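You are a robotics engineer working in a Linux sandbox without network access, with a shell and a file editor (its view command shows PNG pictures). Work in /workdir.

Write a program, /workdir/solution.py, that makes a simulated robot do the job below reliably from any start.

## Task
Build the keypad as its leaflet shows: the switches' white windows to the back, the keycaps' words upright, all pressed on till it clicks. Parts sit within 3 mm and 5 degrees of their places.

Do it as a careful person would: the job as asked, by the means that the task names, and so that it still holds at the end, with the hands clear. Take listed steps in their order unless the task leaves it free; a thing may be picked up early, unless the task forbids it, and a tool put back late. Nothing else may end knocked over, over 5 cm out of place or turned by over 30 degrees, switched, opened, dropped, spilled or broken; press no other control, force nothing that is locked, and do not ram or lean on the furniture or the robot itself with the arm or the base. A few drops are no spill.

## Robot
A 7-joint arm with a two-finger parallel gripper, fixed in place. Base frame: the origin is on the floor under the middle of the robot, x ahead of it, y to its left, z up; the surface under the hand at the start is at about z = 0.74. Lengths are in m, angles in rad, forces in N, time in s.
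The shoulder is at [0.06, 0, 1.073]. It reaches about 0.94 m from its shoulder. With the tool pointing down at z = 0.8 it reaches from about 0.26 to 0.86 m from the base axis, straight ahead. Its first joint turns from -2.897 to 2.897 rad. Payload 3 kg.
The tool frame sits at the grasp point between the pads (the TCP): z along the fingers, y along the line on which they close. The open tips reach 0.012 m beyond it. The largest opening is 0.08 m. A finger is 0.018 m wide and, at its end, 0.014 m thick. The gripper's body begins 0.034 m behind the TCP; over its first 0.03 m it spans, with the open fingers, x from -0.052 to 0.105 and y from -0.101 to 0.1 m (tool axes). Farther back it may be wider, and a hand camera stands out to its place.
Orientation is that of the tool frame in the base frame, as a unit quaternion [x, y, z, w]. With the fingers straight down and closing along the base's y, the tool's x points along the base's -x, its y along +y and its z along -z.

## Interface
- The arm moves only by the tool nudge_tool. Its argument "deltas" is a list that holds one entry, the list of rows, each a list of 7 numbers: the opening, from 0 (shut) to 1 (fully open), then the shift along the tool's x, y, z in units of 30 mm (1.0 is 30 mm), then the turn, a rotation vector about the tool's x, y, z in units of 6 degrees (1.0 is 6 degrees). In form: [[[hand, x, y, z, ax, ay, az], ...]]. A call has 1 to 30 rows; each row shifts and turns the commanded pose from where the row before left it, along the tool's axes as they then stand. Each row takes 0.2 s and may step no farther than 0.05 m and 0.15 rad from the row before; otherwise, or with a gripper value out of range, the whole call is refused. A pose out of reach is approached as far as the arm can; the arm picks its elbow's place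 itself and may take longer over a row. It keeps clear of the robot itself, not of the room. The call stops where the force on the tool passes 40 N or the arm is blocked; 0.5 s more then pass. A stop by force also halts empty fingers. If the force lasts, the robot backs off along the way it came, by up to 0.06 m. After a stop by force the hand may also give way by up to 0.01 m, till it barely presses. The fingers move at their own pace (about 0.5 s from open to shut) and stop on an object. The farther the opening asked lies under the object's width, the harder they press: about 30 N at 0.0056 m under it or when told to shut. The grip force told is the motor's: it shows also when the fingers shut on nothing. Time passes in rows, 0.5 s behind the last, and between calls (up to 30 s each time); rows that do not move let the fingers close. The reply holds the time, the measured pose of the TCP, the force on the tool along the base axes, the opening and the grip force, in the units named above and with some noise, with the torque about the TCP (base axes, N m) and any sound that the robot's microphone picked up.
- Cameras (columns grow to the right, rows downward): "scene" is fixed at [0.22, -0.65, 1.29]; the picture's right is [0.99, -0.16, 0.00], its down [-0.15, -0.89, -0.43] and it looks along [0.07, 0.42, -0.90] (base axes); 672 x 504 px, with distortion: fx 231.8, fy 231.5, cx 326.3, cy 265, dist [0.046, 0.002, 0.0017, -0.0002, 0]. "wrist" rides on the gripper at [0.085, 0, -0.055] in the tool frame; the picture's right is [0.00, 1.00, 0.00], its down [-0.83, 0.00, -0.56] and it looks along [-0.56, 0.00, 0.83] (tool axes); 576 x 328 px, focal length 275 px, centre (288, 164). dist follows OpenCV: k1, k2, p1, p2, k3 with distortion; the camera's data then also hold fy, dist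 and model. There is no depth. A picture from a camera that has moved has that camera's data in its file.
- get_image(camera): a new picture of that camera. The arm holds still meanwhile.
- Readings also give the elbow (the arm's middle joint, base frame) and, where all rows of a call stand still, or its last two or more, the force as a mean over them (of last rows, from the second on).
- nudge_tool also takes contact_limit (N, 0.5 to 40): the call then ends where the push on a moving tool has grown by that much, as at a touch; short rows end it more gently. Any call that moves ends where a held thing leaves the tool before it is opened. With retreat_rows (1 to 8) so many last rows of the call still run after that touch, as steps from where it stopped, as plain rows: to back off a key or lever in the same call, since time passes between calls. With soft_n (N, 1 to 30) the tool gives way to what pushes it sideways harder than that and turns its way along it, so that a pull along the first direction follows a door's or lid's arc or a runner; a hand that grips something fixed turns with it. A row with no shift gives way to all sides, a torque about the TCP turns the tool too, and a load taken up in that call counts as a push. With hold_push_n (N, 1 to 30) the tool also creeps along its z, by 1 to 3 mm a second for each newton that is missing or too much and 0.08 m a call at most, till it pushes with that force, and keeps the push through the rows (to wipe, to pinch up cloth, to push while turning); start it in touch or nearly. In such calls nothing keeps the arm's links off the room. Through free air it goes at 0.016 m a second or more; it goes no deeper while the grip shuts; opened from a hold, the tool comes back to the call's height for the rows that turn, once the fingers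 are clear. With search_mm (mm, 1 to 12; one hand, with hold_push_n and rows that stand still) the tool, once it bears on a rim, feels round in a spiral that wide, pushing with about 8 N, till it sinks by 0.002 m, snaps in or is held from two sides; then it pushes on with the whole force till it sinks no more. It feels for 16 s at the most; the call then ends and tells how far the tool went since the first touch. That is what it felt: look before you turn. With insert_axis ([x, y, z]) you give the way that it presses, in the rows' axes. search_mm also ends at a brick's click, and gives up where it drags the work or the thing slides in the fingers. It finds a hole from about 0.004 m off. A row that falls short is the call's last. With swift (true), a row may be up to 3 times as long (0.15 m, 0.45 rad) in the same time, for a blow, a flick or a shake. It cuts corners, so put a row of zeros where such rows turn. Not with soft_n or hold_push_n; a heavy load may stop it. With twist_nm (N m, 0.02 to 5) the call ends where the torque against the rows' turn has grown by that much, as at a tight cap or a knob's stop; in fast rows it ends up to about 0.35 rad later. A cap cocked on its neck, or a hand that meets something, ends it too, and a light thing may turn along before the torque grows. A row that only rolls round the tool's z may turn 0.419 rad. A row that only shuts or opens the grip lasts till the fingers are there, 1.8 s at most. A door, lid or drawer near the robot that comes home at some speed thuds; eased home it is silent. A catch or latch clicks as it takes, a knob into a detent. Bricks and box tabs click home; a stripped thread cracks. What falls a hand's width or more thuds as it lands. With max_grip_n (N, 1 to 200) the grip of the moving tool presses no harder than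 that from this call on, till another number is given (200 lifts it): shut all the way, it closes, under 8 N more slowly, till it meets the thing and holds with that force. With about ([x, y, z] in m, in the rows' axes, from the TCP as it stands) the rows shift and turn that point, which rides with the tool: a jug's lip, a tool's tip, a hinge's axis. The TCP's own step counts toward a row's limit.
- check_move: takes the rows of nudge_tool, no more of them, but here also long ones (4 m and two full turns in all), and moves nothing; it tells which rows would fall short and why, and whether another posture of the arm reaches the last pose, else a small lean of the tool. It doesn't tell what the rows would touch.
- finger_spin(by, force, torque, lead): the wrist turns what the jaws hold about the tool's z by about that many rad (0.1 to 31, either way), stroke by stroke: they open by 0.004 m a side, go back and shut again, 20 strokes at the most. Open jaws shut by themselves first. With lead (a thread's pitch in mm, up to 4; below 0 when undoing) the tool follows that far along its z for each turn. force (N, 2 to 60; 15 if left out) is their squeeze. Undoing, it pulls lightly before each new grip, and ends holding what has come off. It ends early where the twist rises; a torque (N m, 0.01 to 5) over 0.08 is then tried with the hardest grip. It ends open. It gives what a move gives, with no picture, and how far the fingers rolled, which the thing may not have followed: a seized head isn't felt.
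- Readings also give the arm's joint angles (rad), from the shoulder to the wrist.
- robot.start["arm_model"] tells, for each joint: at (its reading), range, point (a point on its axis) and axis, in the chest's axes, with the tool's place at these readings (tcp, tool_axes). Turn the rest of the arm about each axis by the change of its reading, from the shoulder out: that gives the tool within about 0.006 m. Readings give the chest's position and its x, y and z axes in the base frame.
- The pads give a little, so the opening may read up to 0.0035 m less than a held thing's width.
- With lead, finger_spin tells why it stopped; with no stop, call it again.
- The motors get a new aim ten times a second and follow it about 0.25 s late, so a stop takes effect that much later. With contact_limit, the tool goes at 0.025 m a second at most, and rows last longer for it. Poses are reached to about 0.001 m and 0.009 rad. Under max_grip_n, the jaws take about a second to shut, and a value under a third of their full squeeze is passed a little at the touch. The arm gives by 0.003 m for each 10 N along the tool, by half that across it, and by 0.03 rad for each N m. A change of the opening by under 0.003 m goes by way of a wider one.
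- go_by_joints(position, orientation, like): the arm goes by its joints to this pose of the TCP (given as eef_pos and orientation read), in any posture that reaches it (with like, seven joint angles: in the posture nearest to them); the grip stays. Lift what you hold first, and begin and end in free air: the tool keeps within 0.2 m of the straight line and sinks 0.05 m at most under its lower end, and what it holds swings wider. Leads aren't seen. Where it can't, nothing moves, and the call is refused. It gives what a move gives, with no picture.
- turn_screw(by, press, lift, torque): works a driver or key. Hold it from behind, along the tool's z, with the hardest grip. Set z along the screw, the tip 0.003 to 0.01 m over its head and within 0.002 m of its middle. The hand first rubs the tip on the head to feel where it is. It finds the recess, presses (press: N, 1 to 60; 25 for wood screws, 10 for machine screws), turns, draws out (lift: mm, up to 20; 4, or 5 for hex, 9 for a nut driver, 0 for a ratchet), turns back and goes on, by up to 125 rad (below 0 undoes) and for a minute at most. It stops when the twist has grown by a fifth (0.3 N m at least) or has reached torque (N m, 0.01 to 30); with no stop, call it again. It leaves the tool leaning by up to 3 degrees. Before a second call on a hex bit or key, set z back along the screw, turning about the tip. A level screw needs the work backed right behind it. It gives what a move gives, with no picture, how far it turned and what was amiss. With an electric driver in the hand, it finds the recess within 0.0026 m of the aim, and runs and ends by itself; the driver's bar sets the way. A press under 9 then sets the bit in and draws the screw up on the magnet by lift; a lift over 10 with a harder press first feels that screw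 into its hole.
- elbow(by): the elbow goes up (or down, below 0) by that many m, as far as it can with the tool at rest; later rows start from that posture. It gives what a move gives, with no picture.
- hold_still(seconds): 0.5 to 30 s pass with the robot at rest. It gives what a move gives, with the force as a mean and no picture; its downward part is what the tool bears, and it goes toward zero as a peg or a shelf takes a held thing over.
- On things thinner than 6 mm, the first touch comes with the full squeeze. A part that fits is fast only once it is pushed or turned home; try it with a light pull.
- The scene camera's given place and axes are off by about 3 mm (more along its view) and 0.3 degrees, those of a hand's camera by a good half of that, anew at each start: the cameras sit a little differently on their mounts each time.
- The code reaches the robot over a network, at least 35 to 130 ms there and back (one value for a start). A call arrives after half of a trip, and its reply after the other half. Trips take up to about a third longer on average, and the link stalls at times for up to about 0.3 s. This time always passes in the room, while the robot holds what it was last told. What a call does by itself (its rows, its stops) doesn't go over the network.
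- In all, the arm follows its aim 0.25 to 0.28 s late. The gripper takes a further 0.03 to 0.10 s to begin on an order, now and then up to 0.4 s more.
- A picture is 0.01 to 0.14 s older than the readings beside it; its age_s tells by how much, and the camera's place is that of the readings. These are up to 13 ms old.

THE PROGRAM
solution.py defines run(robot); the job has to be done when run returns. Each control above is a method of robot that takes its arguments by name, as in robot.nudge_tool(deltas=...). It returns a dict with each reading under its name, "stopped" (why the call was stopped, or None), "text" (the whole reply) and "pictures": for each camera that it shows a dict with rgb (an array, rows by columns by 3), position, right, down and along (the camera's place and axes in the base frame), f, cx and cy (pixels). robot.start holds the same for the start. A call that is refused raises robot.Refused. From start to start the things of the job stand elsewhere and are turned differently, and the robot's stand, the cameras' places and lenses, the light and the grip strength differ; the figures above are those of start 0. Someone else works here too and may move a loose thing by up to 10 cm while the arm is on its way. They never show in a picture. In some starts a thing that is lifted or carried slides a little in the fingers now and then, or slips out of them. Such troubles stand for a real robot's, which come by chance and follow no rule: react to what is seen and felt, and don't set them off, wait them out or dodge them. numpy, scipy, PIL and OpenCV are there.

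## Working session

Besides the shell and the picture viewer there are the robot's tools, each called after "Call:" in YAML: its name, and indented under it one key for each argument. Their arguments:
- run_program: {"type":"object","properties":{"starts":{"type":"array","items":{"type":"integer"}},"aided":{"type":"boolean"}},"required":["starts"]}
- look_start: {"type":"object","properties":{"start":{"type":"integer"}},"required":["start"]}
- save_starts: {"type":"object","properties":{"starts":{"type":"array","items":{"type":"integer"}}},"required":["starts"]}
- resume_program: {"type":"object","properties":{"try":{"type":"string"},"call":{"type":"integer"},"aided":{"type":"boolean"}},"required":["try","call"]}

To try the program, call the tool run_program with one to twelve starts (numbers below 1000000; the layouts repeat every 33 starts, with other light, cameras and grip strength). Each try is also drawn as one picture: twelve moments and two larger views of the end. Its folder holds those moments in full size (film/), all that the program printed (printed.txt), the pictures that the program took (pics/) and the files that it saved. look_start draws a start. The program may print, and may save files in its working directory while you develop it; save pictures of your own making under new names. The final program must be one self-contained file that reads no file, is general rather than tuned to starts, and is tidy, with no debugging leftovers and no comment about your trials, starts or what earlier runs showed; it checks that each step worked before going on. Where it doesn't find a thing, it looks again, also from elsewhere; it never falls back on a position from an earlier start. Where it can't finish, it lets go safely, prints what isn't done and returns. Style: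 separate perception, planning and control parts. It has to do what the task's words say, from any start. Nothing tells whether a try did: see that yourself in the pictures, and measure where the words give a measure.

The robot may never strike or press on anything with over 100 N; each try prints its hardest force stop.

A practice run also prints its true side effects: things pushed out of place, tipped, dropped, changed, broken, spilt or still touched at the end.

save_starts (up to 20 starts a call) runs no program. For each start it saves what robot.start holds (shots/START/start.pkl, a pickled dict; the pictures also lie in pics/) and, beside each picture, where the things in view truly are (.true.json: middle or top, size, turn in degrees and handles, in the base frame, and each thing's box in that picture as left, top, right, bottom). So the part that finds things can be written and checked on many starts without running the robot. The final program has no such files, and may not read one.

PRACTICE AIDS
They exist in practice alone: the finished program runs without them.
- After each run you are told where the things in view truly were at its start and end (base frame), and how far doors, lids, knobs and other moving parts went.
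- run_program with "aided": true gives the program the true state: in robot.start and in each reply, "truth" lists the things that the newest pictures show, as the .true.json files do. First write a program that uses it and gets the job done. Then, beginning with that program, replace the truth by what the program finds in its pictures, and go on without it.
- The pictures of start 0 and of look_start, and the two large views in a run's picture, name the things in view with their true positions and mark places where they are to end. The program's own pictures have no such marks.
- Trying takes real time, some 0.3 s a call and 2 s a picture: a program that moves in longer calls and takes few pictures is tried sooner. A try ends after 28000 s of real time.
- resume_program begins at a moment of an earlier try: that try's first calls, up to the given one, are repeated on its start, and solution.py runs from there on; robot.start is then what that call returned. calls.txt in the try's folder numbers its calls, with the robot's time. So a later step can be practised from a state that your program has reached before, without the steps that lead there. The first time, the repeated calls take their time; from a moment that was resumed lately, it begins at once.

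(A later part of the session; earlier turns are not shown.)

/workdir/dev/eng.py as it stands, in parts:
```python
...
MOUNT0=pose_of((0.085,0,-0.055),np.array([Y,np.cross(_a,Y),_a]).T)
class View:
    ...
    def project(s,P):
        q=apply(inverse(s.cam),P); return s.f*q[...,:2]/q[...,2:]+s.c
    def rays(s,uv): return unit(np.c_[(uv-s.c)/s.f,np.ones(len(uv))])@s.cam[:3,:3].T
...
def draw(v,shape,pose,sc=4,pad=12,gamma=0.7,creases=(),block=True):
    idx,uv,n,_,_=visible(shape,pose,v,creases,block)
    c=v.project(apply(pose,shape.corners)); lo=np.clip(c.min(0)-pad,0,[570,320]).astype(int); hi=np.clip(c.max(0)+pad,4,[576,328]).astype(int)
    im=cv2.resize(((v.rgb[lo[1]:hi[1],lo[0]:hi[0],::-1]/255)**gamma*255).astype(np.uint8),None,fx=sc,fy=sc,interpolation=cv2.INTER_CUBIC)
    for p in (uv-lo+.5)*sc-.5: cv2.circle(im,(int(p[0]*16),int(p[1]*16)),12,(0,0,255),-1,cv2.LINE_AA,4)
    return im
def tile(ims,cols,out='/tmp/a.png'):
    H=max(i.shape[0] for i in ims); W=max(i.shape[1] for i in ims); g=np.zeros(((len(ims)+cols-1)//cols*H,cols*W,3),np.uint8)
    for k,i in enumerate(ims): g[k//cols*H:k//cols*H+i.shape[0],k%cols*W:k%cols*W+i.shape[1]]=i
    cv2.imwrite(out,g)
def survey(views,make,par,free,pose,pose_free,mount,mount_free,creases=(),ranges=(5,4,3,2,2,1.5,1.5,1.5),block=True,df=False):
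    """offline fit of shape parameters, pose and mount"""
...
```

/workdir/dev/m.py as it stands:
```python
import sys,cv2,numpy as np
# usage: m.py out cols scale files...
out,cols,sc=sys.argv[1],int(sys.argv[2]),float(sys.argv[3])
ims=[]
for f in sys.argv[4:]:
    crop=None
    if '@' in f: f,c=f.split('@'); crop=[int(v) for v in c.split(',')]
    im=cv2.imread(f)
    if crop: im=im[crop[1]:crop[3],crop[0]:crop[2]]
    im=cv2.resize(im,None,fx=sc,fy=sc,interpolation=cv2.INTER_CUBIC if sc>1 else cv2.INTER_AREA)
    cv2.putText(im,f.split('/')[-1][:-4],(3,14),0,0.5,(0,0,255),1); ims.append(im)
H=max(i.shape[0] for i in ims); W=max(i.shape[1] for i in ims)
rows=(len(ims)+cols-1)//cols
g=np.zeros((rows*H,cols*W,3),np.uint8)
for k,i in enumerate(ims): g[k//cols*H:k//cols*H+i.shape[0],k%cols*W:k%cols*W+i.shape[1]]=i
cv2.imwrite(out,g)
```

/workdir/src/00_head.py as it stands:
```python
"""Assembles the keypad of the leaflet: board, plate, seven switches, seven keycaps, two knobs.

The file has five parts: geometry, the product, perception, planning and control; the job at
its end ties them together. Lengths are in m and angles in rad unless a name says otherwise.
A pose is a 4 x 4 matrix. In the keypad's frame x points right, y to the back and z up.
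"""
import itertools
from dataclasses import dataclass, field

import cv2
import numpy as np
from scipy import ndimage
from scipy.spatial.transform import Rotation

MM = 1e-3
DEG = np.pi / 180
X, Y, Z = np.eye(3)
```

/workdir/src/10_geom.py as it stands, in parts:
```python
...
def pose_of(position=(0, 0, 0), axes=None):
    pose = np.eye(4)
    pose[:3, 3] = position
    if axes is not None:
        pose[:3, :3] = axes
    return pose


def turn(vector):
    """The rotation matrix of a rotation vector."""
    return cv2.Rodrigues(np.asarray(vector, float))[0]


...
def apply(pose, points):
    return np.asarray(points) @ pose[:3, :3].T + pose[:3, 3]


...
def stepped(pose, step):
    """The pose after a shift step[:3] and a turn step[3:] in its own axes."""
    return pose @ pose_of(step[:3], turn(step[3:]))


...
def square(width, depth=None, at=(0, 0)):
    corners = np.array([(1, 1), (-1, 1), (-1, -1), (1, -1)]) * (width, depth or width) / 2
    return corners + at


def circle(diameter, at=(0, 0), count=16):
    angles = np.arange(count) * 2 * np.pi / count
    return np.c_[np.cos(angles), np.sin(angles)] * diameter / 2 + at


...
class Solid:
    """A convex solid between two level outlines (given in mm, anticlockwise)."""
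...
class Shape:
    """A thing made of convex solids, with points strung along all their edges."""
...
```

View /tmp/a.png

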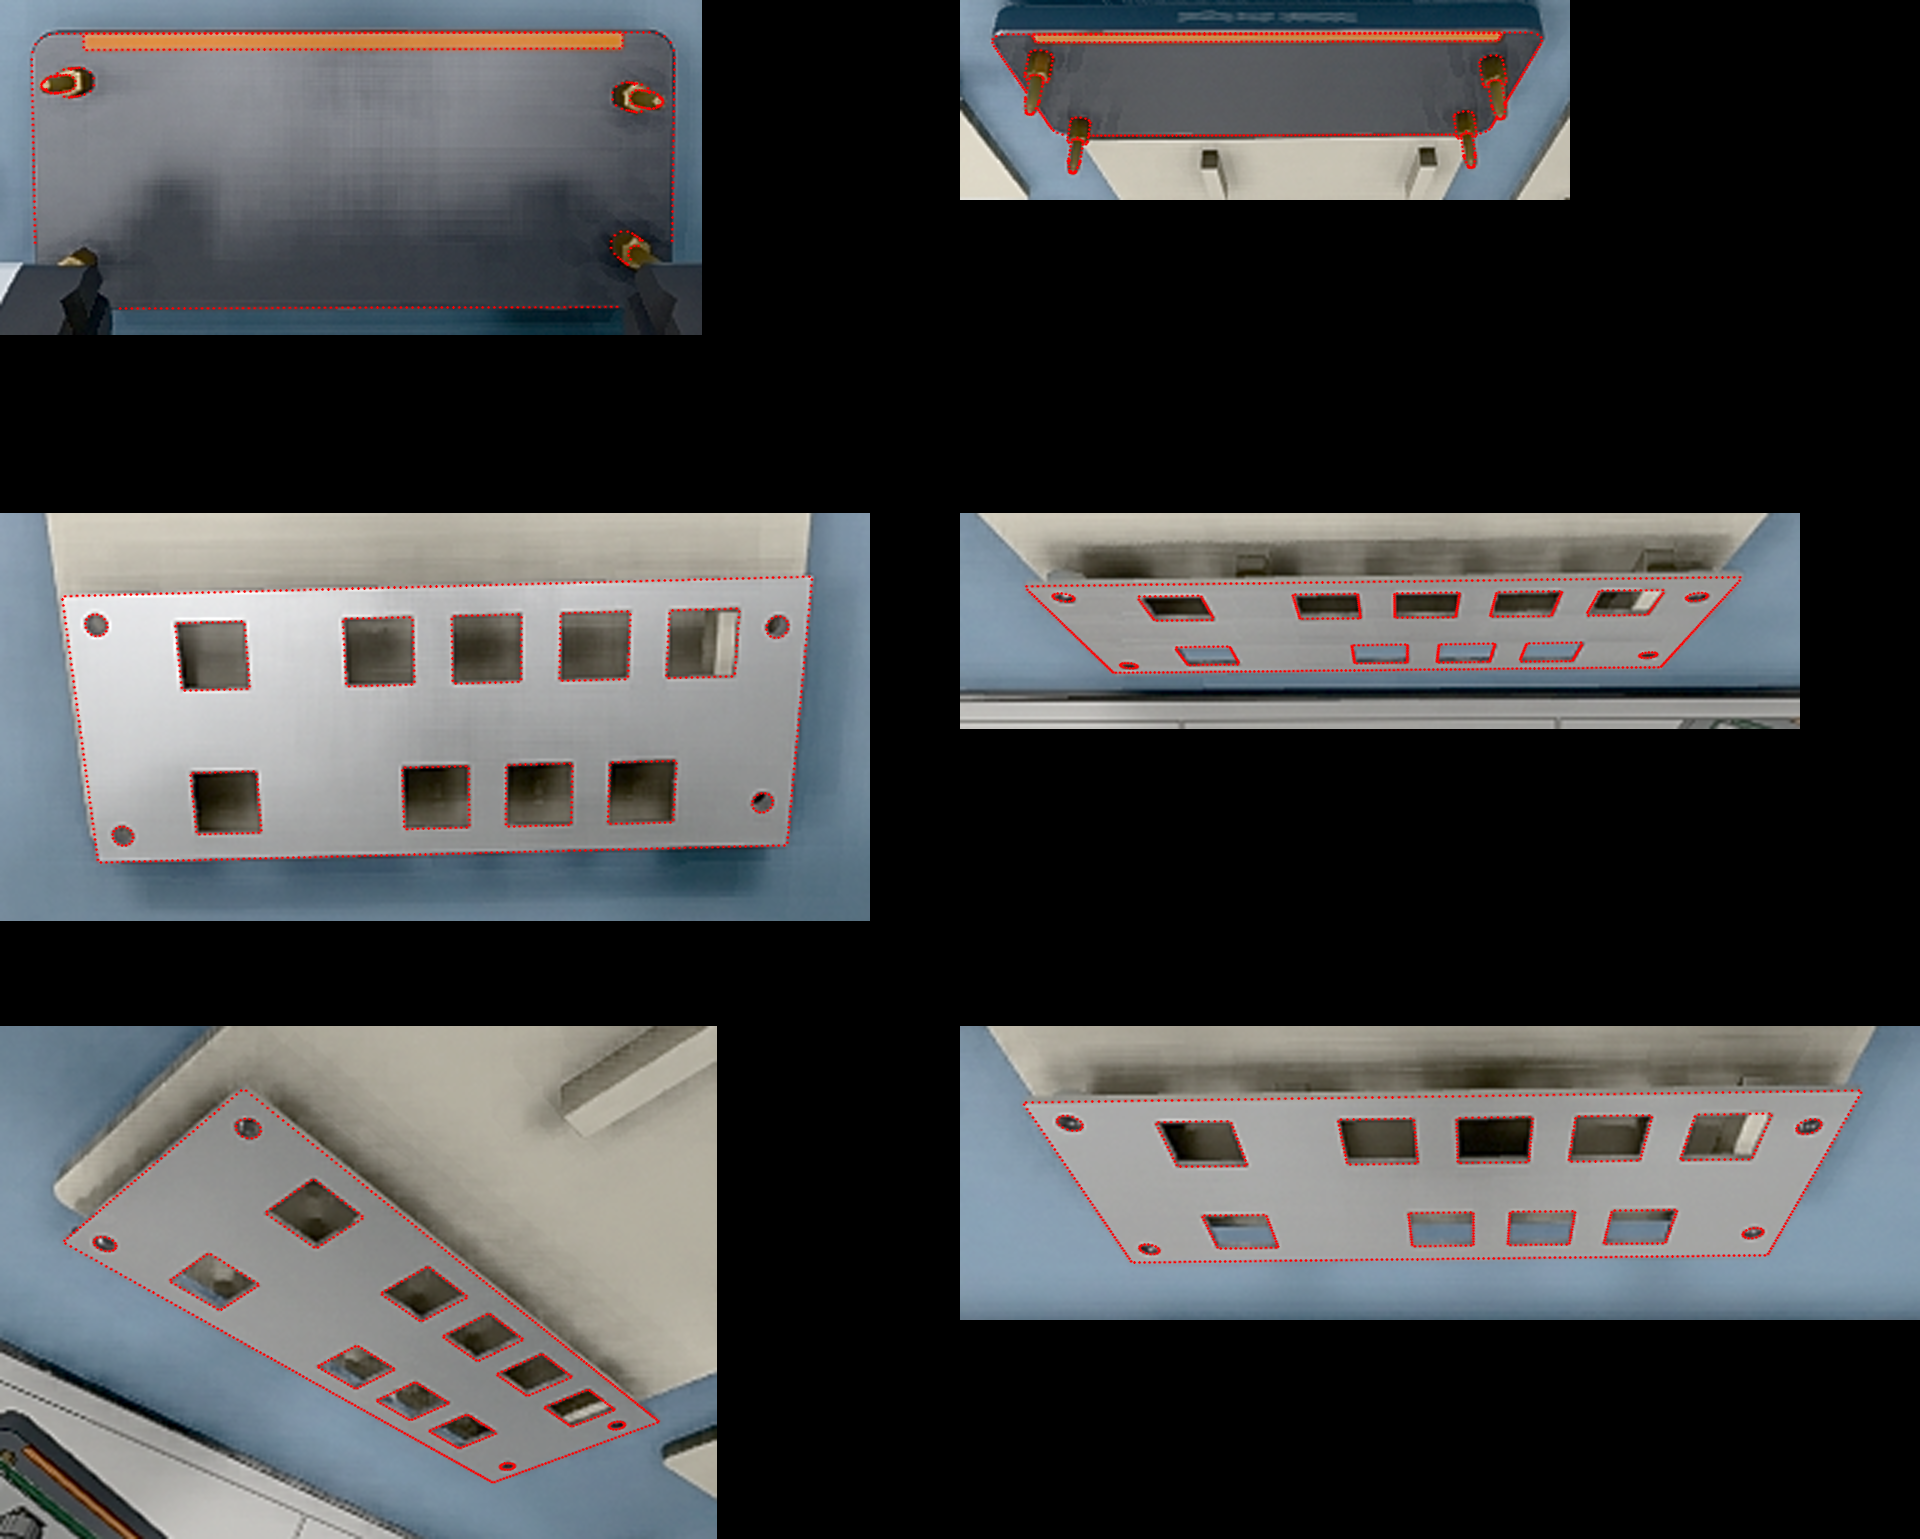

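View /tmp/b.png

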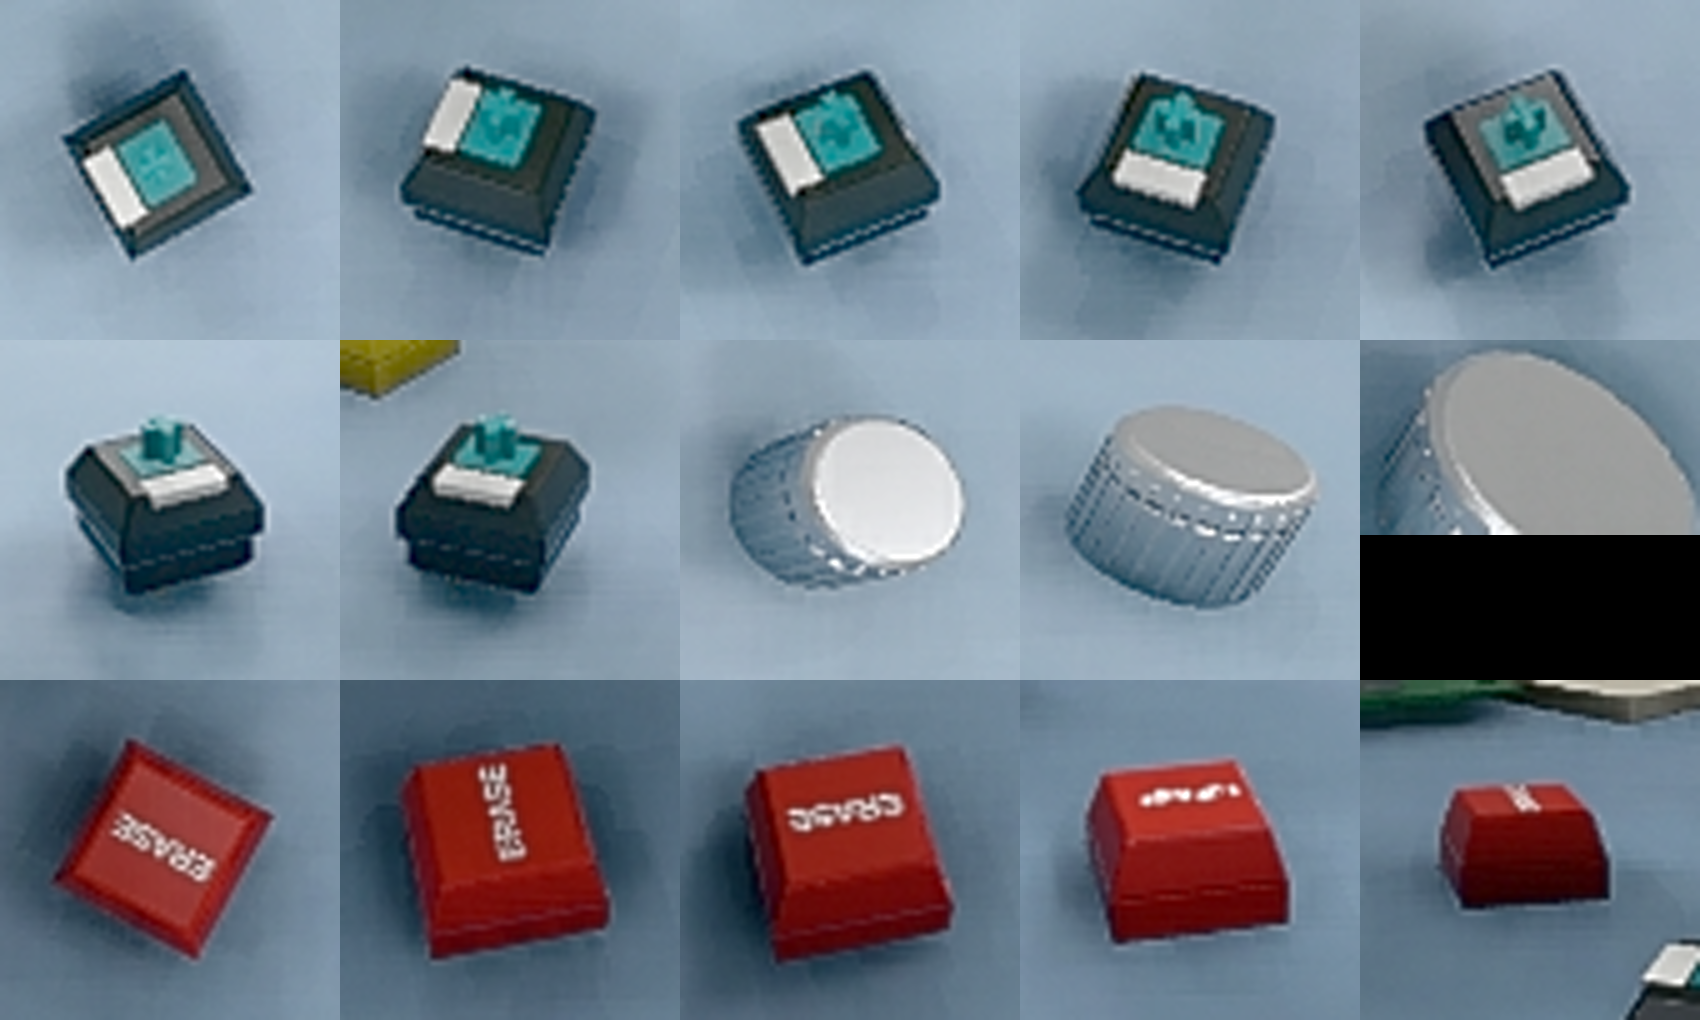

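```bash
cd /workdir/dev && cat > meas4.py <<'EOF'
from eng import *
log=pickle.load(open('/workdir/runs/010_start23/log.pkl','rb'))
V=[View(p) for n,p,r,t in log]
m=stepped(MOUNT0,np.array([-0.63,0.2,-1.65,6.1,-0.67,1.93])*1e-3)
def switch(p):
    S=[Solid('post',circle(4,count=8),0,p['z0']),Solid('black',square(p['lw']),p['z0'],p['z1']),Solid('black',square(p['fw']),p['z1'],p['z2']),
       Solid('black',square(p['fw']),p['z2'],p['z3'],square(p['tw'])),
       Solid('teal',square(p['sw'],p['sd']),p['z3'],p['z4']),Solid('teal',square(4,1.2),p['z4'],p['z5']),Solid('teal',square(1.2,4),p['z4'],p['z5']),
       Solid('white',square(p['ww'],p['wd'],(0,p['wy'])),p['z3']-1,p['zw'])]
    return Shape(S,0.7)
par=dict(z0=3,lw=13.8,z1=8,fw=15.6,z2=9.5,z3=14.5,tw=11,sw=7,sd=6,z4=15,z5=18.5,ww=8,wd=3,wy=4.4,zw=14.8)
pose=pose_of((0.395,-0.124,0.740),turn(Z*30*DEG)); vs=V[30:37]
par,pose,_=survey(vs,switch,par,[],pose,[0,1,5],m,[],ranges=(4,3,2))
par,pose,_=survey(vs,switch,par,list(par),pose,[0,1,5],m,[],ranges=(2,2,1.5,1.5,1.5))
ims=[draw(v,switch(par),pose,6,pad=6,creases=('black',)) for v in vs]
def cap(p):
    return Shape([Solid('cap',square(p['w']),p['z0'],p['z1']),Solid('cap',square(p['w']),p['z1'],p['z2'],square(p['tw'],p['td'],(0,p['ty'])))],0.7)
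cp=dict(w=18,z0=0,z1=4.5,z2=11,tw=14,td=14,ty=0)
pose=pose_of((0.426,-0.061,0.740),turn(Z*62*DEG)); vs=V[55:67]
cp,pose,_=survey(vs,cap,cp,[],pose,[0,1,5],m,[],ranges=(4,3,2))
cp,pose,_=survey(vs,cap,cp,list(cp),pose,[0,1,5],m,[],creases=('cap',),ranges=(2,2,1.5,1.5,1.5))
ims+=[draw(vs[i],cap(cp),pose,6,pad=6,creases=('cap',)) for i in (0,1,3,6)]
def knob(p):
    return Shape([Solid('knurl',circle(p['d'],count=24),p['z0'],p['z1']),Solid('top',circle(p['d'],count=24),p['z1'],p['z2'],circle(p['td'],count=24))],0.7)
kp=dict(d=20,z0=0,z1=14,z2=16,td=18)
pose=pose_of((0.562,-0.302,0.746)); vs=V[48:55]
kp,pose,_=survey(vs,knob,kp,[],pose,[0,1],m,[],ranges=(4,3,2))
kp,pose,_=survey(vs,knob,kp,list(kp),pose,[0,1],m,[],creases=('top',),ranges=(2,2,1.5,1.5,1.5))
ims+=[draw(vs[i],knob(kp),pose,5,pad=6,creases=('top',)) for i in (0,1,3,6)]
tile(ims,5)
log=pickle.load(open('/workdir/runs/007_start25/log.pkl','rb'))
V=[View(p,mount=stepped(MOUNT0,np.array([2.2,1.7,2.1,4.2,-0.6,0.5])*1e-3)) for n,p,r in log]
def crop(v,c,h=30,sc=6,g=.4):
    u=v.project(np.array(c)).astype(int); im=v.rgb[max(0,u[1]-h):u[1]+h,max(0,u[0]-h):u[0]+h,::-1][::-1,::-1]
    return cv2.resize(((im/255)**g*255).astype(np.uint8),None,fx=sc,fy=sc,interpolation=cv2.INTER_CUBIC)
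tile([crop(V[i],(0.575,0.146,0.754)) for i in range(45,53)],4,'/tmp/b.png')
EOF
python meas4.py
```

```text
n 1778 med 0.58 in 0.51 f 275.1 {}
 pose [ 394.98 -123.25  740.  ] yaw 29.91 tilt 0.00 mount [-0.63  0.2  -1.65  6.1  -0.67  1.93] sd [0.01 0.01 1.21]
n 1851 med 0.219 in 0.88 f 275.1 {'z0': '4.31(0.04)', 'lw': '13.62(0.04)', 'z1': '9.94(0.10)', 'fw': '15.65(0.02)', 'z2': '10.67(0.04)', 'z3': '14.70(0.03)', 'tw': '12.09(0.05)', 'sw': '7.26(0.03)', 'sd': '6.58(0.04)', 'z4': '14.93(0.03)', 'z5': '18.68(0.06)', 'ww': '8.14(0.05)', 'wd': '3.18(0.03)', 'wy': '4.97(0.02)', 'zw': '14.85(0.03)'}
 pose [ 394.93 -123.3   740.  ] yaw 29.61 tilt 0.00 mount [-0.63  0.2  -1.65  6.1  -0.67  1.93] sd [0.01 0.01 1.08]
n 1828 med 0.224 in 0.89 f 275.1 {}
 pose [425.88 -60.81 740.  ] yaw 61.77 tilt 0.00 mount [-0.63  0.2  -1.65  6.1  -0.67  1.93] sd [0.01 0.01 0.92]
n 3544 med 0.236 in 0.78 f 275.1 {'w': '17.95(0.01)', 'z0': '0.11(0.02)', 'z1': '4.46(0.02)', 'z2': '11.02(0.01)', 'tw': '13.63(0.03)', 'td': '13.98(0.03)', 'ty': '0.03(0.02)'}
 pose [425.84 -60.83 740.  ] yaw 61.78 tilt 0.00 mount [-0.63  0.2  -1.65  6.1  -0.67  1.93] sd [0.01 0.01 0.83]
n 1652 med 0.487 in 0.56 f 275.1 {}
 pose [ 561.86 -302.02  746.  ] yaw 0.00 tilt 0.00 mount [-0.63  0.2  -1.65  6.1  -0.67  1.93] sd [0.01 0.01]
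n 1934 med 0.291 in 0.72 f 275.1 {'d': '20.35(0.02)', 'z0': '0.44(0.02)', 'z1': '15.12(0.02)', 'z2': '16.18(0.01)', 'td': '18.01(0.03)'}
 pose [ 561.53 -301.98  746.  ] yaw 0.00 tilt 0.00 mount [-0.63  0.2  -1.65  6.1  -0.67  1.93] sd [0.01 0.01]
```

View /tmp/a.png

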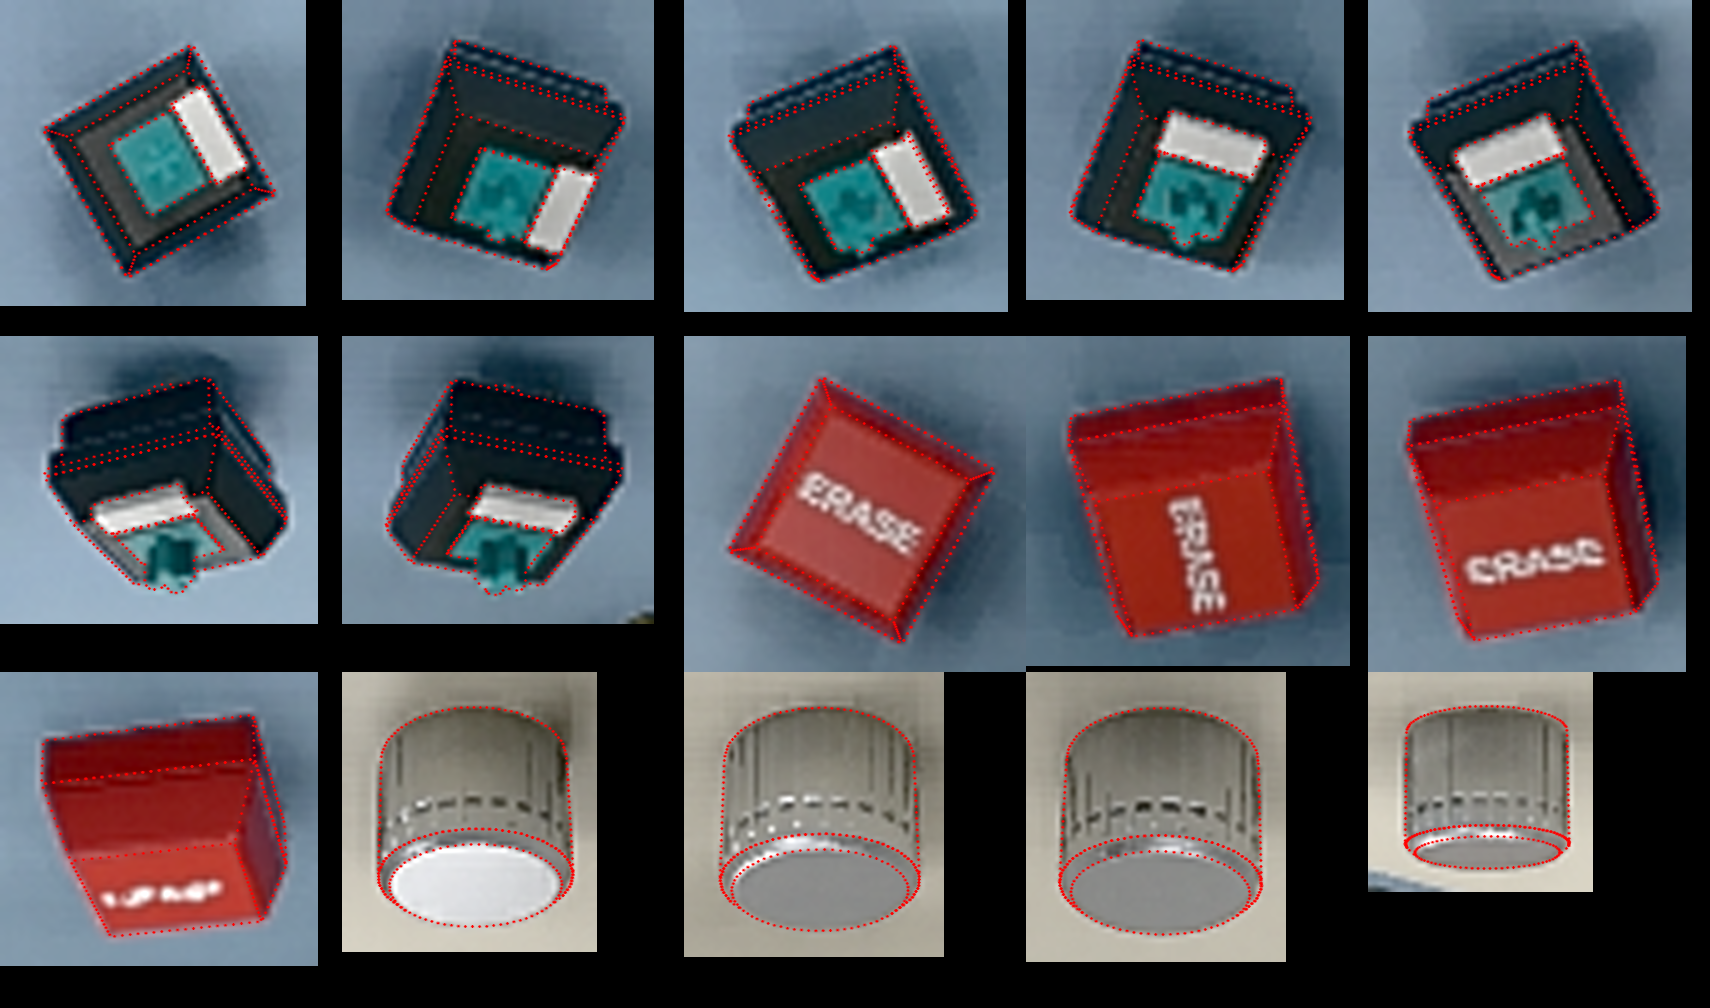

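View /tmp/b.png

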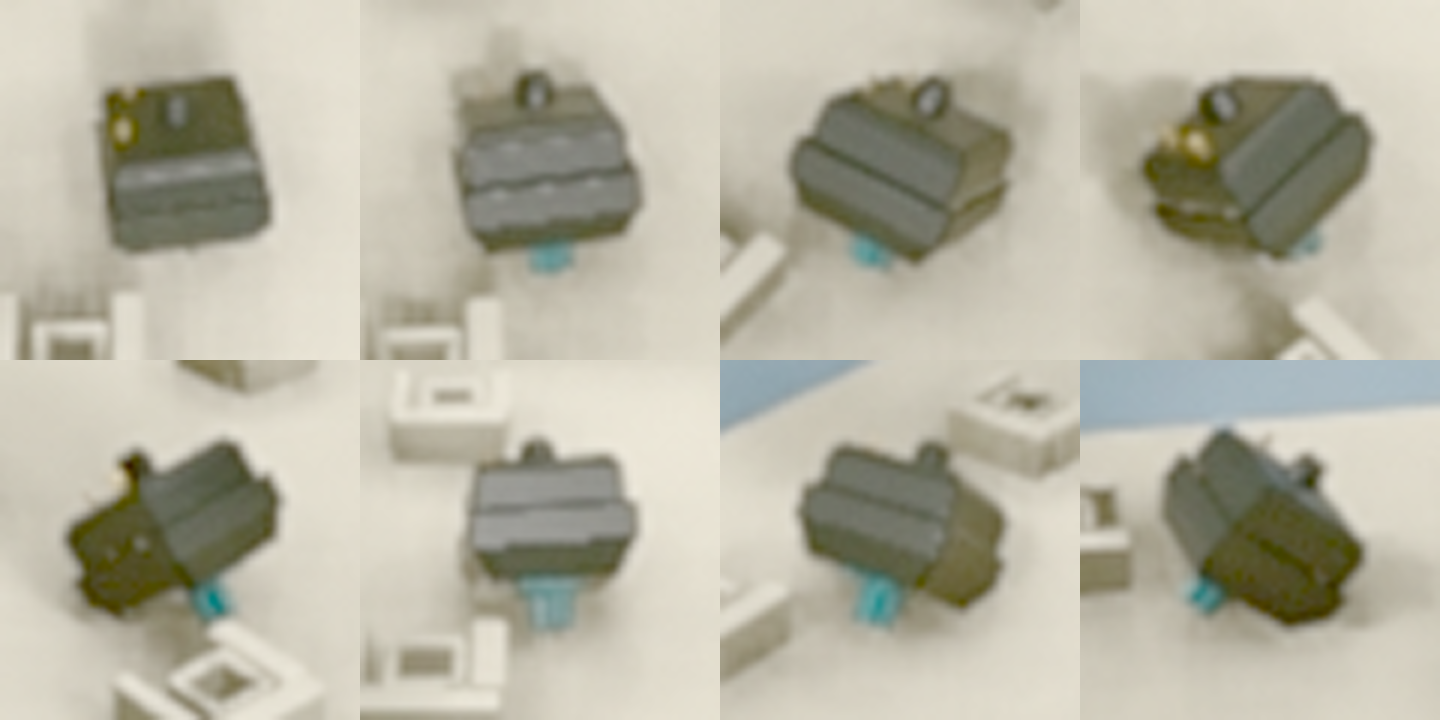

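```bash
cd /workdir && python -c "
import pickle
s=pickle.load(open('shots/0/start.pkl','rb'))
for k,v in s.items():
    if k not in('pictures','text'): print(k,v)
log=pickle.load(open('runs/010_start23/log.pkl','rb'))
print({k:v for k,v in log[3][2].items() if k!='truth'})
"; cat runs/009_start25/solution.py; head -c 3500 runs/009_start25/printed.txt
```

```text
stopped None
clock 0.0
eef_pos [0.1719, -0.3824, 1.0427]
orientation [0.0, 1.0, 0.0, 0.0]
force [0.3, -0.4, 0.0]
ft_torque [0.0, 0.03, -0.02]
width 0.0799
grip_force 0.0
joint angles [-1.262, -0.422, -0.023, 2.585, -0.01, 0.981, -1.278]
elbow [0.0438, 0.0493, 1.3965]
chest position [-0.0001, 0.0002, 1.0731]
chest axes [[1.0, -0.0002, 0.0], [0.0002, 1.0, 0.0], [0.0, 0.0, 1.0]]
arm_model {'at': [-1.26257, -0.42307, -0.02286, 2.58431, -0.01117, 0.98018, -1.27688], 'range': [[-2.86234, 2.86234], [-1.72788, 1.72788], [-2.86234, 2.86234], [0.10472, 3.03687], [-2.86234, 2.86234], [-0.57596, 3.12414], [-3.64774, 2.07694]], 'point': [[0.06, 0.0, 0.0], [0.06, 0.0, 0.0], [0.0207, 0.1236, 0.2881], [0.0417, 0.0514, 0.322], [0.1464, -0.2982, 0.1767], [0.1464, -0.2982, 0.1767], [0.1719, -0.3824, 0.0697]], 'axis': [[0.0, 0.0, 1.0], [0.9529, 0.3033, 0.0], [-0.1245, 0.3911, 0.9119], [0.959, 0.2834, 0.0094], [0.2404, -0.7951, -0.5568], [0.9572, 0.2894, 0.0001], [0.0001, -0.0001, -1.0]], 'slides': [False, False, False, False, False, False, False], 'tcp': [0.1719, -0.3824, -0.0303], 'tool_axes': [[-1.0, 0.0004, -0.0001], [0.0004, 1.0, -0.0001], [0.0001, -0.0001, -1.0]]}
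{'stopped': None, 'text': "clock: 17.5\neef_pos: [0.5289, -0.1208, 0.8616]\norientation: [-0.644, 0.765, -0.002, 0.0]\nforce: [-0.5, -0.2, 0.6]\nmean force: [0.04, -0.01, 0.07]\nft_torque: [0.02, -0.02, 0.03]\nwidth: 0.0801\ngrip_force: 0.0\njoint angles: [-0.572, 0.201, 0.305, 2.456, -0.131, 0.492, -1.557]\nelbow: [0.191, -0.0577, 1.3686]\njoints allow a turn about the tool's z of: [3.84, -2.793]\nchest position: [0.0001, 0.0001, 1.073]\nchest axes: [[1.0, 0.0, 0.0], [0.0, 1.0, 0.0], [0.0, 0.0, 1.0]]", 'clock': 17.5, 'eef_pos': [0.5289, -0.1208, 0.8616], 'orientation': [-0.644, 0.765, -0.002, 0.0], 'force': [-0.5, -0.2, 0.6], 'mean force': [0.04, -0.01, 0.07], 'ft_torque': [0.02, -0.02, 0.03], 'width': 0.0801, 'grip_force': 0.0, 'joint angles': [-0.572, 0.201, 0.305, 2.456, -0.131, 0.492, -1.557], 'elbow': [0.191, -0.0577, 1.3686], "joints allow a turn about the tool's z of": [3.84, -2.793], 'chest position': [0.0001, 0.0001, 1.073], 'chest axes': [[1.0, 0.0, 0.0], [0.0, 1.0, 0.0], [0.0, 0.0, 1.0]], 'pictures': {}}
import sys,os
sys.path.insert(0,'/workdir/dev')
from lib0 import *
def run(robot):
    a=Arm(robot); out=[]
    a.go([0.55,0.1,0.86],down(0.6)); a.go(a.p); a.go(a.p)
    p0=a.p.copy(); R0=a.R.copy()
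    def rec(tag):
        pic=a.pic() if tag[0]=='r' else None
        out.append((tag,a.p-p0,a.mp-p0,Rot.from_matrix(a.R@R0.T).as_rotvec(),Rot.from_matrix(a.mR@R0.T).as_rotvec(),a.rep['joint angles'],None if pic is None else np.array([pic['right'],pic['down'],pic['along']])))
    for ax in range(3):
        for sg,n in ((1,16),(-1,10)):
            for k in range(n):
                a.go(a.p+np.eye(3)[ax]*0.0002*sg); rec('t%d'%ax)
    for ax in (2,0):
        for sg,n in ((1,14),(-1,10)):
            for k in range(n):
                a.go(a.p,Rot.from_rotvec(np.eye(3)[ax]*0.0015*sg).as_matrix()@a.R); rec('r%d'%ax)
    pickle.dump(out,open('log.pkl','wb'))
```

```bash
cd /workdir && python -c "
import pickle,numpy as np
np.set_printoptions(suppress=True,linewidth=200,precision=2)
o=pickle.load(open('runs/009_start25/log.pkl','rb'))
for t in o[:78:1]:
    if t[0] in('t0','t2'): print(t[0],t[1]*1e3,t[2]*1e3)
for t in o[78:102]: print(t[0],t[3]*1e3,t[4]*1e3,t[2]*1e3)
"
```

```text
t0 [0.2 0.  0. ] [-0.2 -1.3 -0.6]
t0 [0.4 0.  0. ] [ 0.3 -0.4 -0.7]
t0 [0.6 0.  0. ] [ 0.2 -0.5 -0.7]
t0 [0.8 0.  0. ] [ 0.2 -0.5 -0.7]
t0 [1. 0. 0.] [ 1.1  0.1 -0.6]
t0 [1.2 0.  0. ] [ 1.1  0.1 -0.6]
t0 [1.4 0.  0. ] [ 1.   0.1 -0.6]
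t0 [1.6 0.  0. ] [ 1.5  0.8 -0.3]
t0 [1.8 0.  0. ] [ 2.5  0.1 -0.6]
t0 [2. 0. 0.] [ 2.4  0.1 -0.5]
t0 [2.2 0.  0. ] [ 2.5  0.1 -0.5]
t0 [2.4 0.  0. ] [ 2.5  0.1 -0.5]
t0 [2.6 0.  0. ] [ 2.5  0.1 -0.5]
t0 [2.8 0.  0. ] [ 2.5  0.1 -0.5]
t0 [3. 0. 0.] [ 3.  -0.1 -0.5]
t0 [3.2 0.  0. ] [ 3.   0.  -0.4]
t0 [3. 0. 0.] [ 3.   0.  -0.4]
t0 [2.8 0.  0. ] [ 3.   0.  -0.4]
t0 [2.6 0.  0. ] [ 3.   0.  -0.4]
t0 [2.4 0.  0. ] [ 3.   0.  -0.4]
t0 [2.2 0.  0. ] [ 2.   0.4 -0.3]
t0 [2. 0. 0.] [ 2.1  0.4 -0.4]
t0 [1.8 0.  0. ] [ 2.1  0.4 -0.4]
t0 [1.6 0.  0. ] [ 2.1  0.4 -0.4]
t0 [1.4 0.  0. ] [ 1.5 -0.4 -0.4]
t0 [1.2 0.  0. ] [ 1.5 -0.4 -0.4]
t2 [1.2 1.2 0.2] [ 1.5  1.9 -0.3]
t2 [1.2 1.2 0.4] [ 1.5  1.9 -0.3]
t2 [1.2 1.2 0.6] [ 1.5  1.9 -0.3]
t2 [1.2 1.2 0.8] [1.6 1.7 0.8]
t2 [1.2 1.2 1. ] [1.  0.9 0.5]
t2 [1.2 1.2 1.2] [1.  0.9 0.5]
t2 [1.2 1.2 1.4] [1.  0.9 0.5]
t2 [1.2 1.2 1.6] [1.3 0.8 1.7]
t2 [1.2 1.2 1.8] [1.3 0.8 1.6]
t2 [1.2 1.2 2. ] [1.3 0.8 1.6]
t2 [1.2 1.2 2.2] [1.3 0.8 1.6]
t2 [1.2 1.2 2.4] [1.3 0.8 1.6]
t2 [1.2 1.2 2.6] [1.5 2.  2.8]
t2 [1.2 1.2 2.8] [1.4 1.9 2.7]
t2 [1.2 1.2 3. ] [1.4 1.9 2.7]
t2 [1.2 1.2 3.2] [1.4 1.9 2.7]
t2 [1.2 1.2 3. ] [1.4 1.9 2.7]
t2 [1.2 1.2 2.8] [1.4 1.9 2.7]
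t2 [1.2 1.2 2.6] [1.4 1.9 2.7]
t2 [1.2 1.2 2.4] [1.4 1.9 2.7]
t2 [1.2 1.2 2.2] [1.4 1.7 1.7]
t2 [1.2 1.2 2. ] [1.4 1.7 1.8]
t2 [1.2 1.2 1.8] [1.4 1.7 1.8]
t2 [1.2 1.2 1.6] [1.5 1.7 1.8]
t2 [1.2 1.2 1.4] [1.4 1.7 1.8]
t2 [1.2 1.2 1.2] [1.2 1.7 0.7]
r2 [0.  0.  1.5] [-2.5   1.32  1.12] [1.3 1.7 0.8]
r2 [0. 0. 3.] [-2.5   1.32  1.12] [1.3 1.7 0.8]
r2 [0.  0.  4.5] [-2.5   1.32  1.12] [1.3 1.7 0.8]
r2 [0. 0. 6.] [-2.5   1.32  1.12] [1.3 1.7 0.8]
r2 [0.  0.  7.5] [-2.5   1.32  9.35] [1.3 1.7 0.8]
r2 [0. 0. 9.] [-2.5   1.32  9.35] [1.3 1.7 0.8]
r2 [ 0.   0.  10.5] [-2.5   1.32  9.35] [1.3 1.7 0.8]
r2 [ 0.  0. 12.] [-2.5   1.32  9.35] [1.3 1.7 0.8]
r2 [ 0.   0.  13.5] [-2.5   1.32  9.35] [1.3 1.7 0.8]
r2 [ 0.  0. 15.] [-2.5   1.32 17.58] [1.3 1.7 0.8]
r2 [ 0.   0.  16.5] [-2.5   1.32 17.58] [1.3 1.7 0.8]
r2 [ 0.  0. 18.] [-2.5   1.32 17.58] [1.3 1.7 0.8]
r2 [ 0.   0.  19.5] [-2.5   1.32 17.58] [1.3 1.7 0.8]
r2 [ 0.  0. 21.] [-2.5   1.32 17.58] [1.3 1.7 0.8]
r2 [ 0.   0.  19.5] [-2.5   1.32 17.58] [1.3 1.7 0.8]
r2 [ 0.  0. 18.] [-2.5   1.32 17.58] [1.3 1.7 0.8]
r2 [ 0.   0.  16.5] [-2.5   1.32 17.58] [1.3 1.7 0.8]
r2 [ 0.  0. 15.] [-2.5   1.32 17.58] [1.3 1.7 0.8]
r2 [ 0.   0.  13.5] [-2.5   1.32 17.58] [1.3 1.7 0.8]
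r2 [ 0.  0. 12.] [-1.91 -0.59  9.35] [0.6 2.1 0.7]
r2 [ 0.   0.  10.5] [-1.91 -0.59  9.35] [0.7 2.2 0.7]
r2 [0. 0. 9.] [-1.91 -0.59  9.35] [0.7 2.2 0.7]
r2 [0.  0.  7.5] [-1.91 -0.59  9.35] [0.7 2.2 0.7]
r2 [0. 0. 6.] [-1.91 -0.59  9.35] [1.7 1.9 0.9]
```

```bash
cd /workdir/dev && cat > meas5.py <<'EOF'
from eng import *
import json
def load(f):
    j=json.load(open(f+'.json')); j['rgb']=cv2.imread(f+'.png')[:,:,::-1]; return j
m=stepped(MOUNT0,np.array([2.2,1.7,2.1,4.2,-0.6,0.5])*1e-3)
P='/workdir/runs/006_start25/pics/%03d_wrist'
print({k:v for k,v in load(P%8).items() if k!='rgb'})
V={i:View(load(P%i),mount=m) for i in (8,10,12,15,17,24)}
def tri(obs):
    A=np.zeros((3,3)); b=np.zeros(3)
    for i,u in obs:
        d=V[i].rays(np.array([u],float))[0]; M=np.eye(3)-np.outer(d,d); A+=M; b+=M@V[i].cam[:3,3]
    return np.linalg.solve(A,b)
def onz(i,u,z):
    d=V[i].rays(np.array([u],float))[0]; c=V[i].cam[:3,3]; return c+d*(z-c[2])/d[2]
print('top right',tri([(8,(11,311)),(10,(663-576,312))]))
print('bottom right',tri([(15,(7,374-328)),(17,(678-576,374-328))]),onz(15,(7,46),0.74))
print('bottom left',tri([(15,(548,365-328)),(12,(1604-1152,37))]),onz(15,(548,37),0.74))
print('top left',V[8].cam[:3,3],V[8].rays(np.array([(553,315.)])))
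print('cell',tri([(8,(193,163)),(10,(844-576,163))]),tri([(15,(184,490-328)),(17,(862-576,490-328))]))
EOF
python meas5.py; cd ..; ls runs/008_start25 runs/008_start25/pics; cat runs/008_start25/solution.py
```

```text
{'position': [0.7173, -0.055, 1.0353], 'right': [0.0034, 1.0, 0.0047], 'down': [0.5776, -0.0059, 0.8164], 'along': [0.8164, 0.0, -0.5776], 'f': 275.1, 'cx': 288.0, 'cy': 164.0, 'age_s': 0.094}
top right [ 1.028451   -0.33038041  0.99471568]
bottom right [ 0.81476167 -0.27573568  0.74571182] [ 0.81734605 -0.28163146  0.74      ]
bottom left [0.81033583 0.15063913 0.7423238 ] [0.81145188 0.15284863 0.74      ]
top left [ 0.72000365 -0.05281005  1.03548535] [[ 0.76118843  0.64284289 -0.0857041 ]]
cell [ 0.94727225 -0.14921291  0.87175105] [ 0.86266003 -0.12955552  0.82627398]
runs/008_start25:
calls.txt
film
film.png
log.pkl
pics
printed.txt
solution.py

runs/008_start25/pics:
000_scene.json
000_scene.png
000_wrist.json
000_wrist.png
043_wrist.json
043_wrist.png
045_wrist.json
045_wrist.png
047_wrist.json
047_wrist.png
049_wrist.json
049_wrist.png
052_wrist.json
052_wrist.png
import sys,os
sys.path.insert(0,'/workdir/dev')
from lib0 import *
def run(robot):
    t0=time.time(); print('wall',t0%10000)
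    a=Arm(robot); log=[]
    def err(tag):
        print(tag,'err mm',np.round((a.mp-a.p)*1000,2),'rad',np.round(Rot.from_matrix(a.mR@a.R.T).as_rotvec(),4),'clock',a.rep['clock'],'F',a.rep['force'],'wall %.1f'%(time.time()-t0))
    rng=np.random.default_rng(0)
    for k in range(4):
        a.go(np.array([0.5,0,0.86])+rng.uniform(-1,1,3)*[.1,.1,.02],down(rng.uniform(-1,1))); err('move')
        for j in range(2):
            a.go(a.p); err('  zero')
        a.upd(robot.hold_still(seconds=1)); err('  hold')
    for k in range(5):
        a.go(a.p+[0.0003,0,0]); err('  +.3x')
    for k in range(5):
        a.go(a.p+[-0.0003,0,0]); err('  -.3x')
    for k in range(4):
        a.go(a.p,Rot.from_rotvec([0,0,0.003]).as_matrix()@a.R); err('  +3mrad')
    for k in range(4):
        a.go(a.p,Rot.from_rotvec([0,0,-0.003]).as_matrix()@a.R); err('  -3mrad')
    for h in (1,0.7,0.45,0.22,0):
        a.hand=h; a.upd(robot.nudge_tool(deltas=[[[h,0,0,0,0,0,0]]])); err('hand %.2f %.4f'%(h,a.rep['width']))
        log.append(('f',a.pic(),a.rep)); print('wall %.1f'%(time.time()-t0))
    print(robot.check_move(deltas=[[[1,-5,0,0,0,0,0],[1,-10,0,0,0,0,0]]]))
    pickle.dump(log,open('log.pkl','wb'))
    print('wall',time.time()%10000)
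```

```bash
cd /workdir && python dev/m.py /tmp/a.png 2 1 runs/010_start23/film/$(ls runs/010_start23/film | sed -n 5p) runs/010_start23/film/$(ls runs/010_start23/film | sed -n 6p); ls runs/010_start23/film
```

```text
00_0s.png
01_20s.png
02_43s.png
03_54s.png
04_72s.png
05_98s.png
06_114s.png
07_140s.png
08_153s.png
09_174s.png
10_194s.png
11_226s.png
```

View /tmp/a.png

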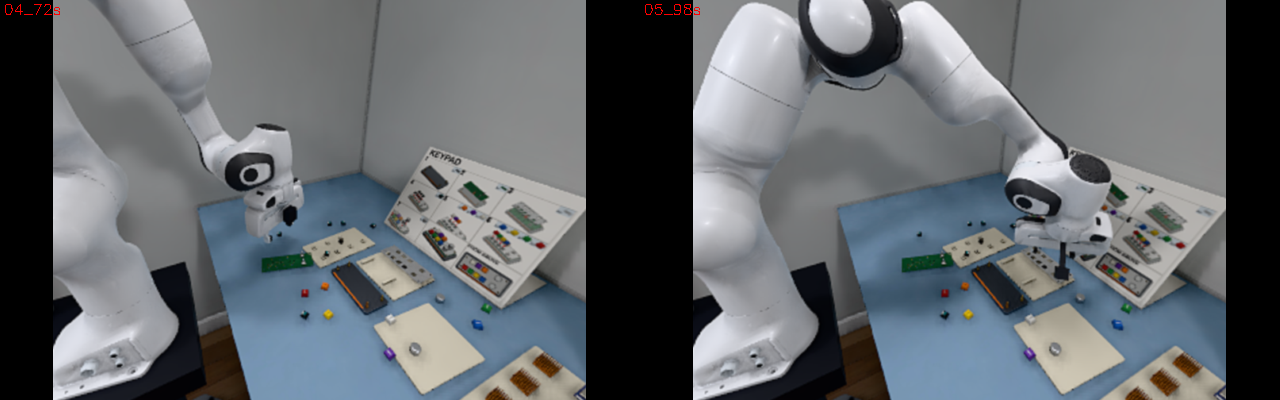

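```bash
cd /workdir/dev && cat > t.py <<'EOF'
from eng import *
log=pickle.load(open('/workdir/runs/008_start25/log.pkl','rb'))
m=stepped(MOUNT0,np.array([2.2,1.7,2.1,4.2,-0.6,0.5])*1e-3)
ims=[]
for n,p,r in [log[i] for i in (0,2,3,4)]:
    v=View(p,mount=m); w=r['width']*500; print(w*2)
    im=cv2.resize(((v.rgb[200:,90:290,::-1]/255)**.5*255).astype(np.uint8),None,fx=4.5,fy=4.5,interpolation=cv2.INTER_CUBIC)
    for z in (12,0,-8,-20):
      for x in (9,-9):
        for y in (w,w+14):
            u=(v.project(apply(v.tool,np.array([x,-y,z])*1e-3))-[90,200]+.5)*4.5
            cv2.circle(im,tuple(u.astype(int)),2,{12:(0,0,255),0:(0,255,0),-8:(255,0,0),-20:(0,255,255)}[z],-1)
    ims.append(im)
tile(ims,2)
import glob
for f in sorted(glob.glob('/workdir/shots/*/start.pkl'))[:12]:
    s=pickle.load(open(f,'rb')); print(s['chest position'],s['eef_pos'],s['orientation'])
EOF
python t.py
```

```text
79.8
36.1
17.8
0.0
[-0.0001, 0.0002, 1.0731] [0.1719, -0.3824, 1.0427] [0.0, 1.0, 0.0, 0.0]
[0.0, -0.0001, 1.073] [0.4849, -0.184, 0.9801] [0.0, 1.0, 0.0, 0.0]
[0.0002, 0.0, 1.0732] [0.3874, 0.3308, 1.0499] [0.0, 1.0, 0.0, 0.0]
[-0.0001, -0.0001, 1.0731] [0.485, -0.0068, 1.049] [0.0, 1.0, 0.0, 0.0]
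[0.0, 0.0001, 1.0728] [0.4003, -0.0924, 1.0012] [0.0, 1.0, 0.0, 0.0]
[0.0001, 0.0001, 1.0729] [0.3676, 0.1316, 1.0748] [0.0, 1.0, 0.0, 0.0]
[-0.0001, 0.0001, 1.0731] [0.2475, 0.39, 1.0117] [0.0, 1.0, 0.0, 0.0]
[0.0, 0.0003, 1.073] [0.4154, -0.1293, 0.983] [0.0, 1.0, 0.0, 0.0]
[-0.0, -0.0, 1.073] [0.3768, -0.3057, 1.0384] [0.0, 1.0, 0.0, 0.0]
[0.0001, -0.0, 1.0729] [0.4935, -0.0748, 1.0804] [0.0, 1.0, 0.0, 0.0]
[-0.0001, 0.0002, 1.073] [0.2512, 0.3253, 0.9839] [0.0, 1.0, 0.0, 0.0]
[-0.0, 0.0, 1.0729] [0.4185, 0.0946, 1.0864] [0.0, 1.0, 0.0, 0.0]
```

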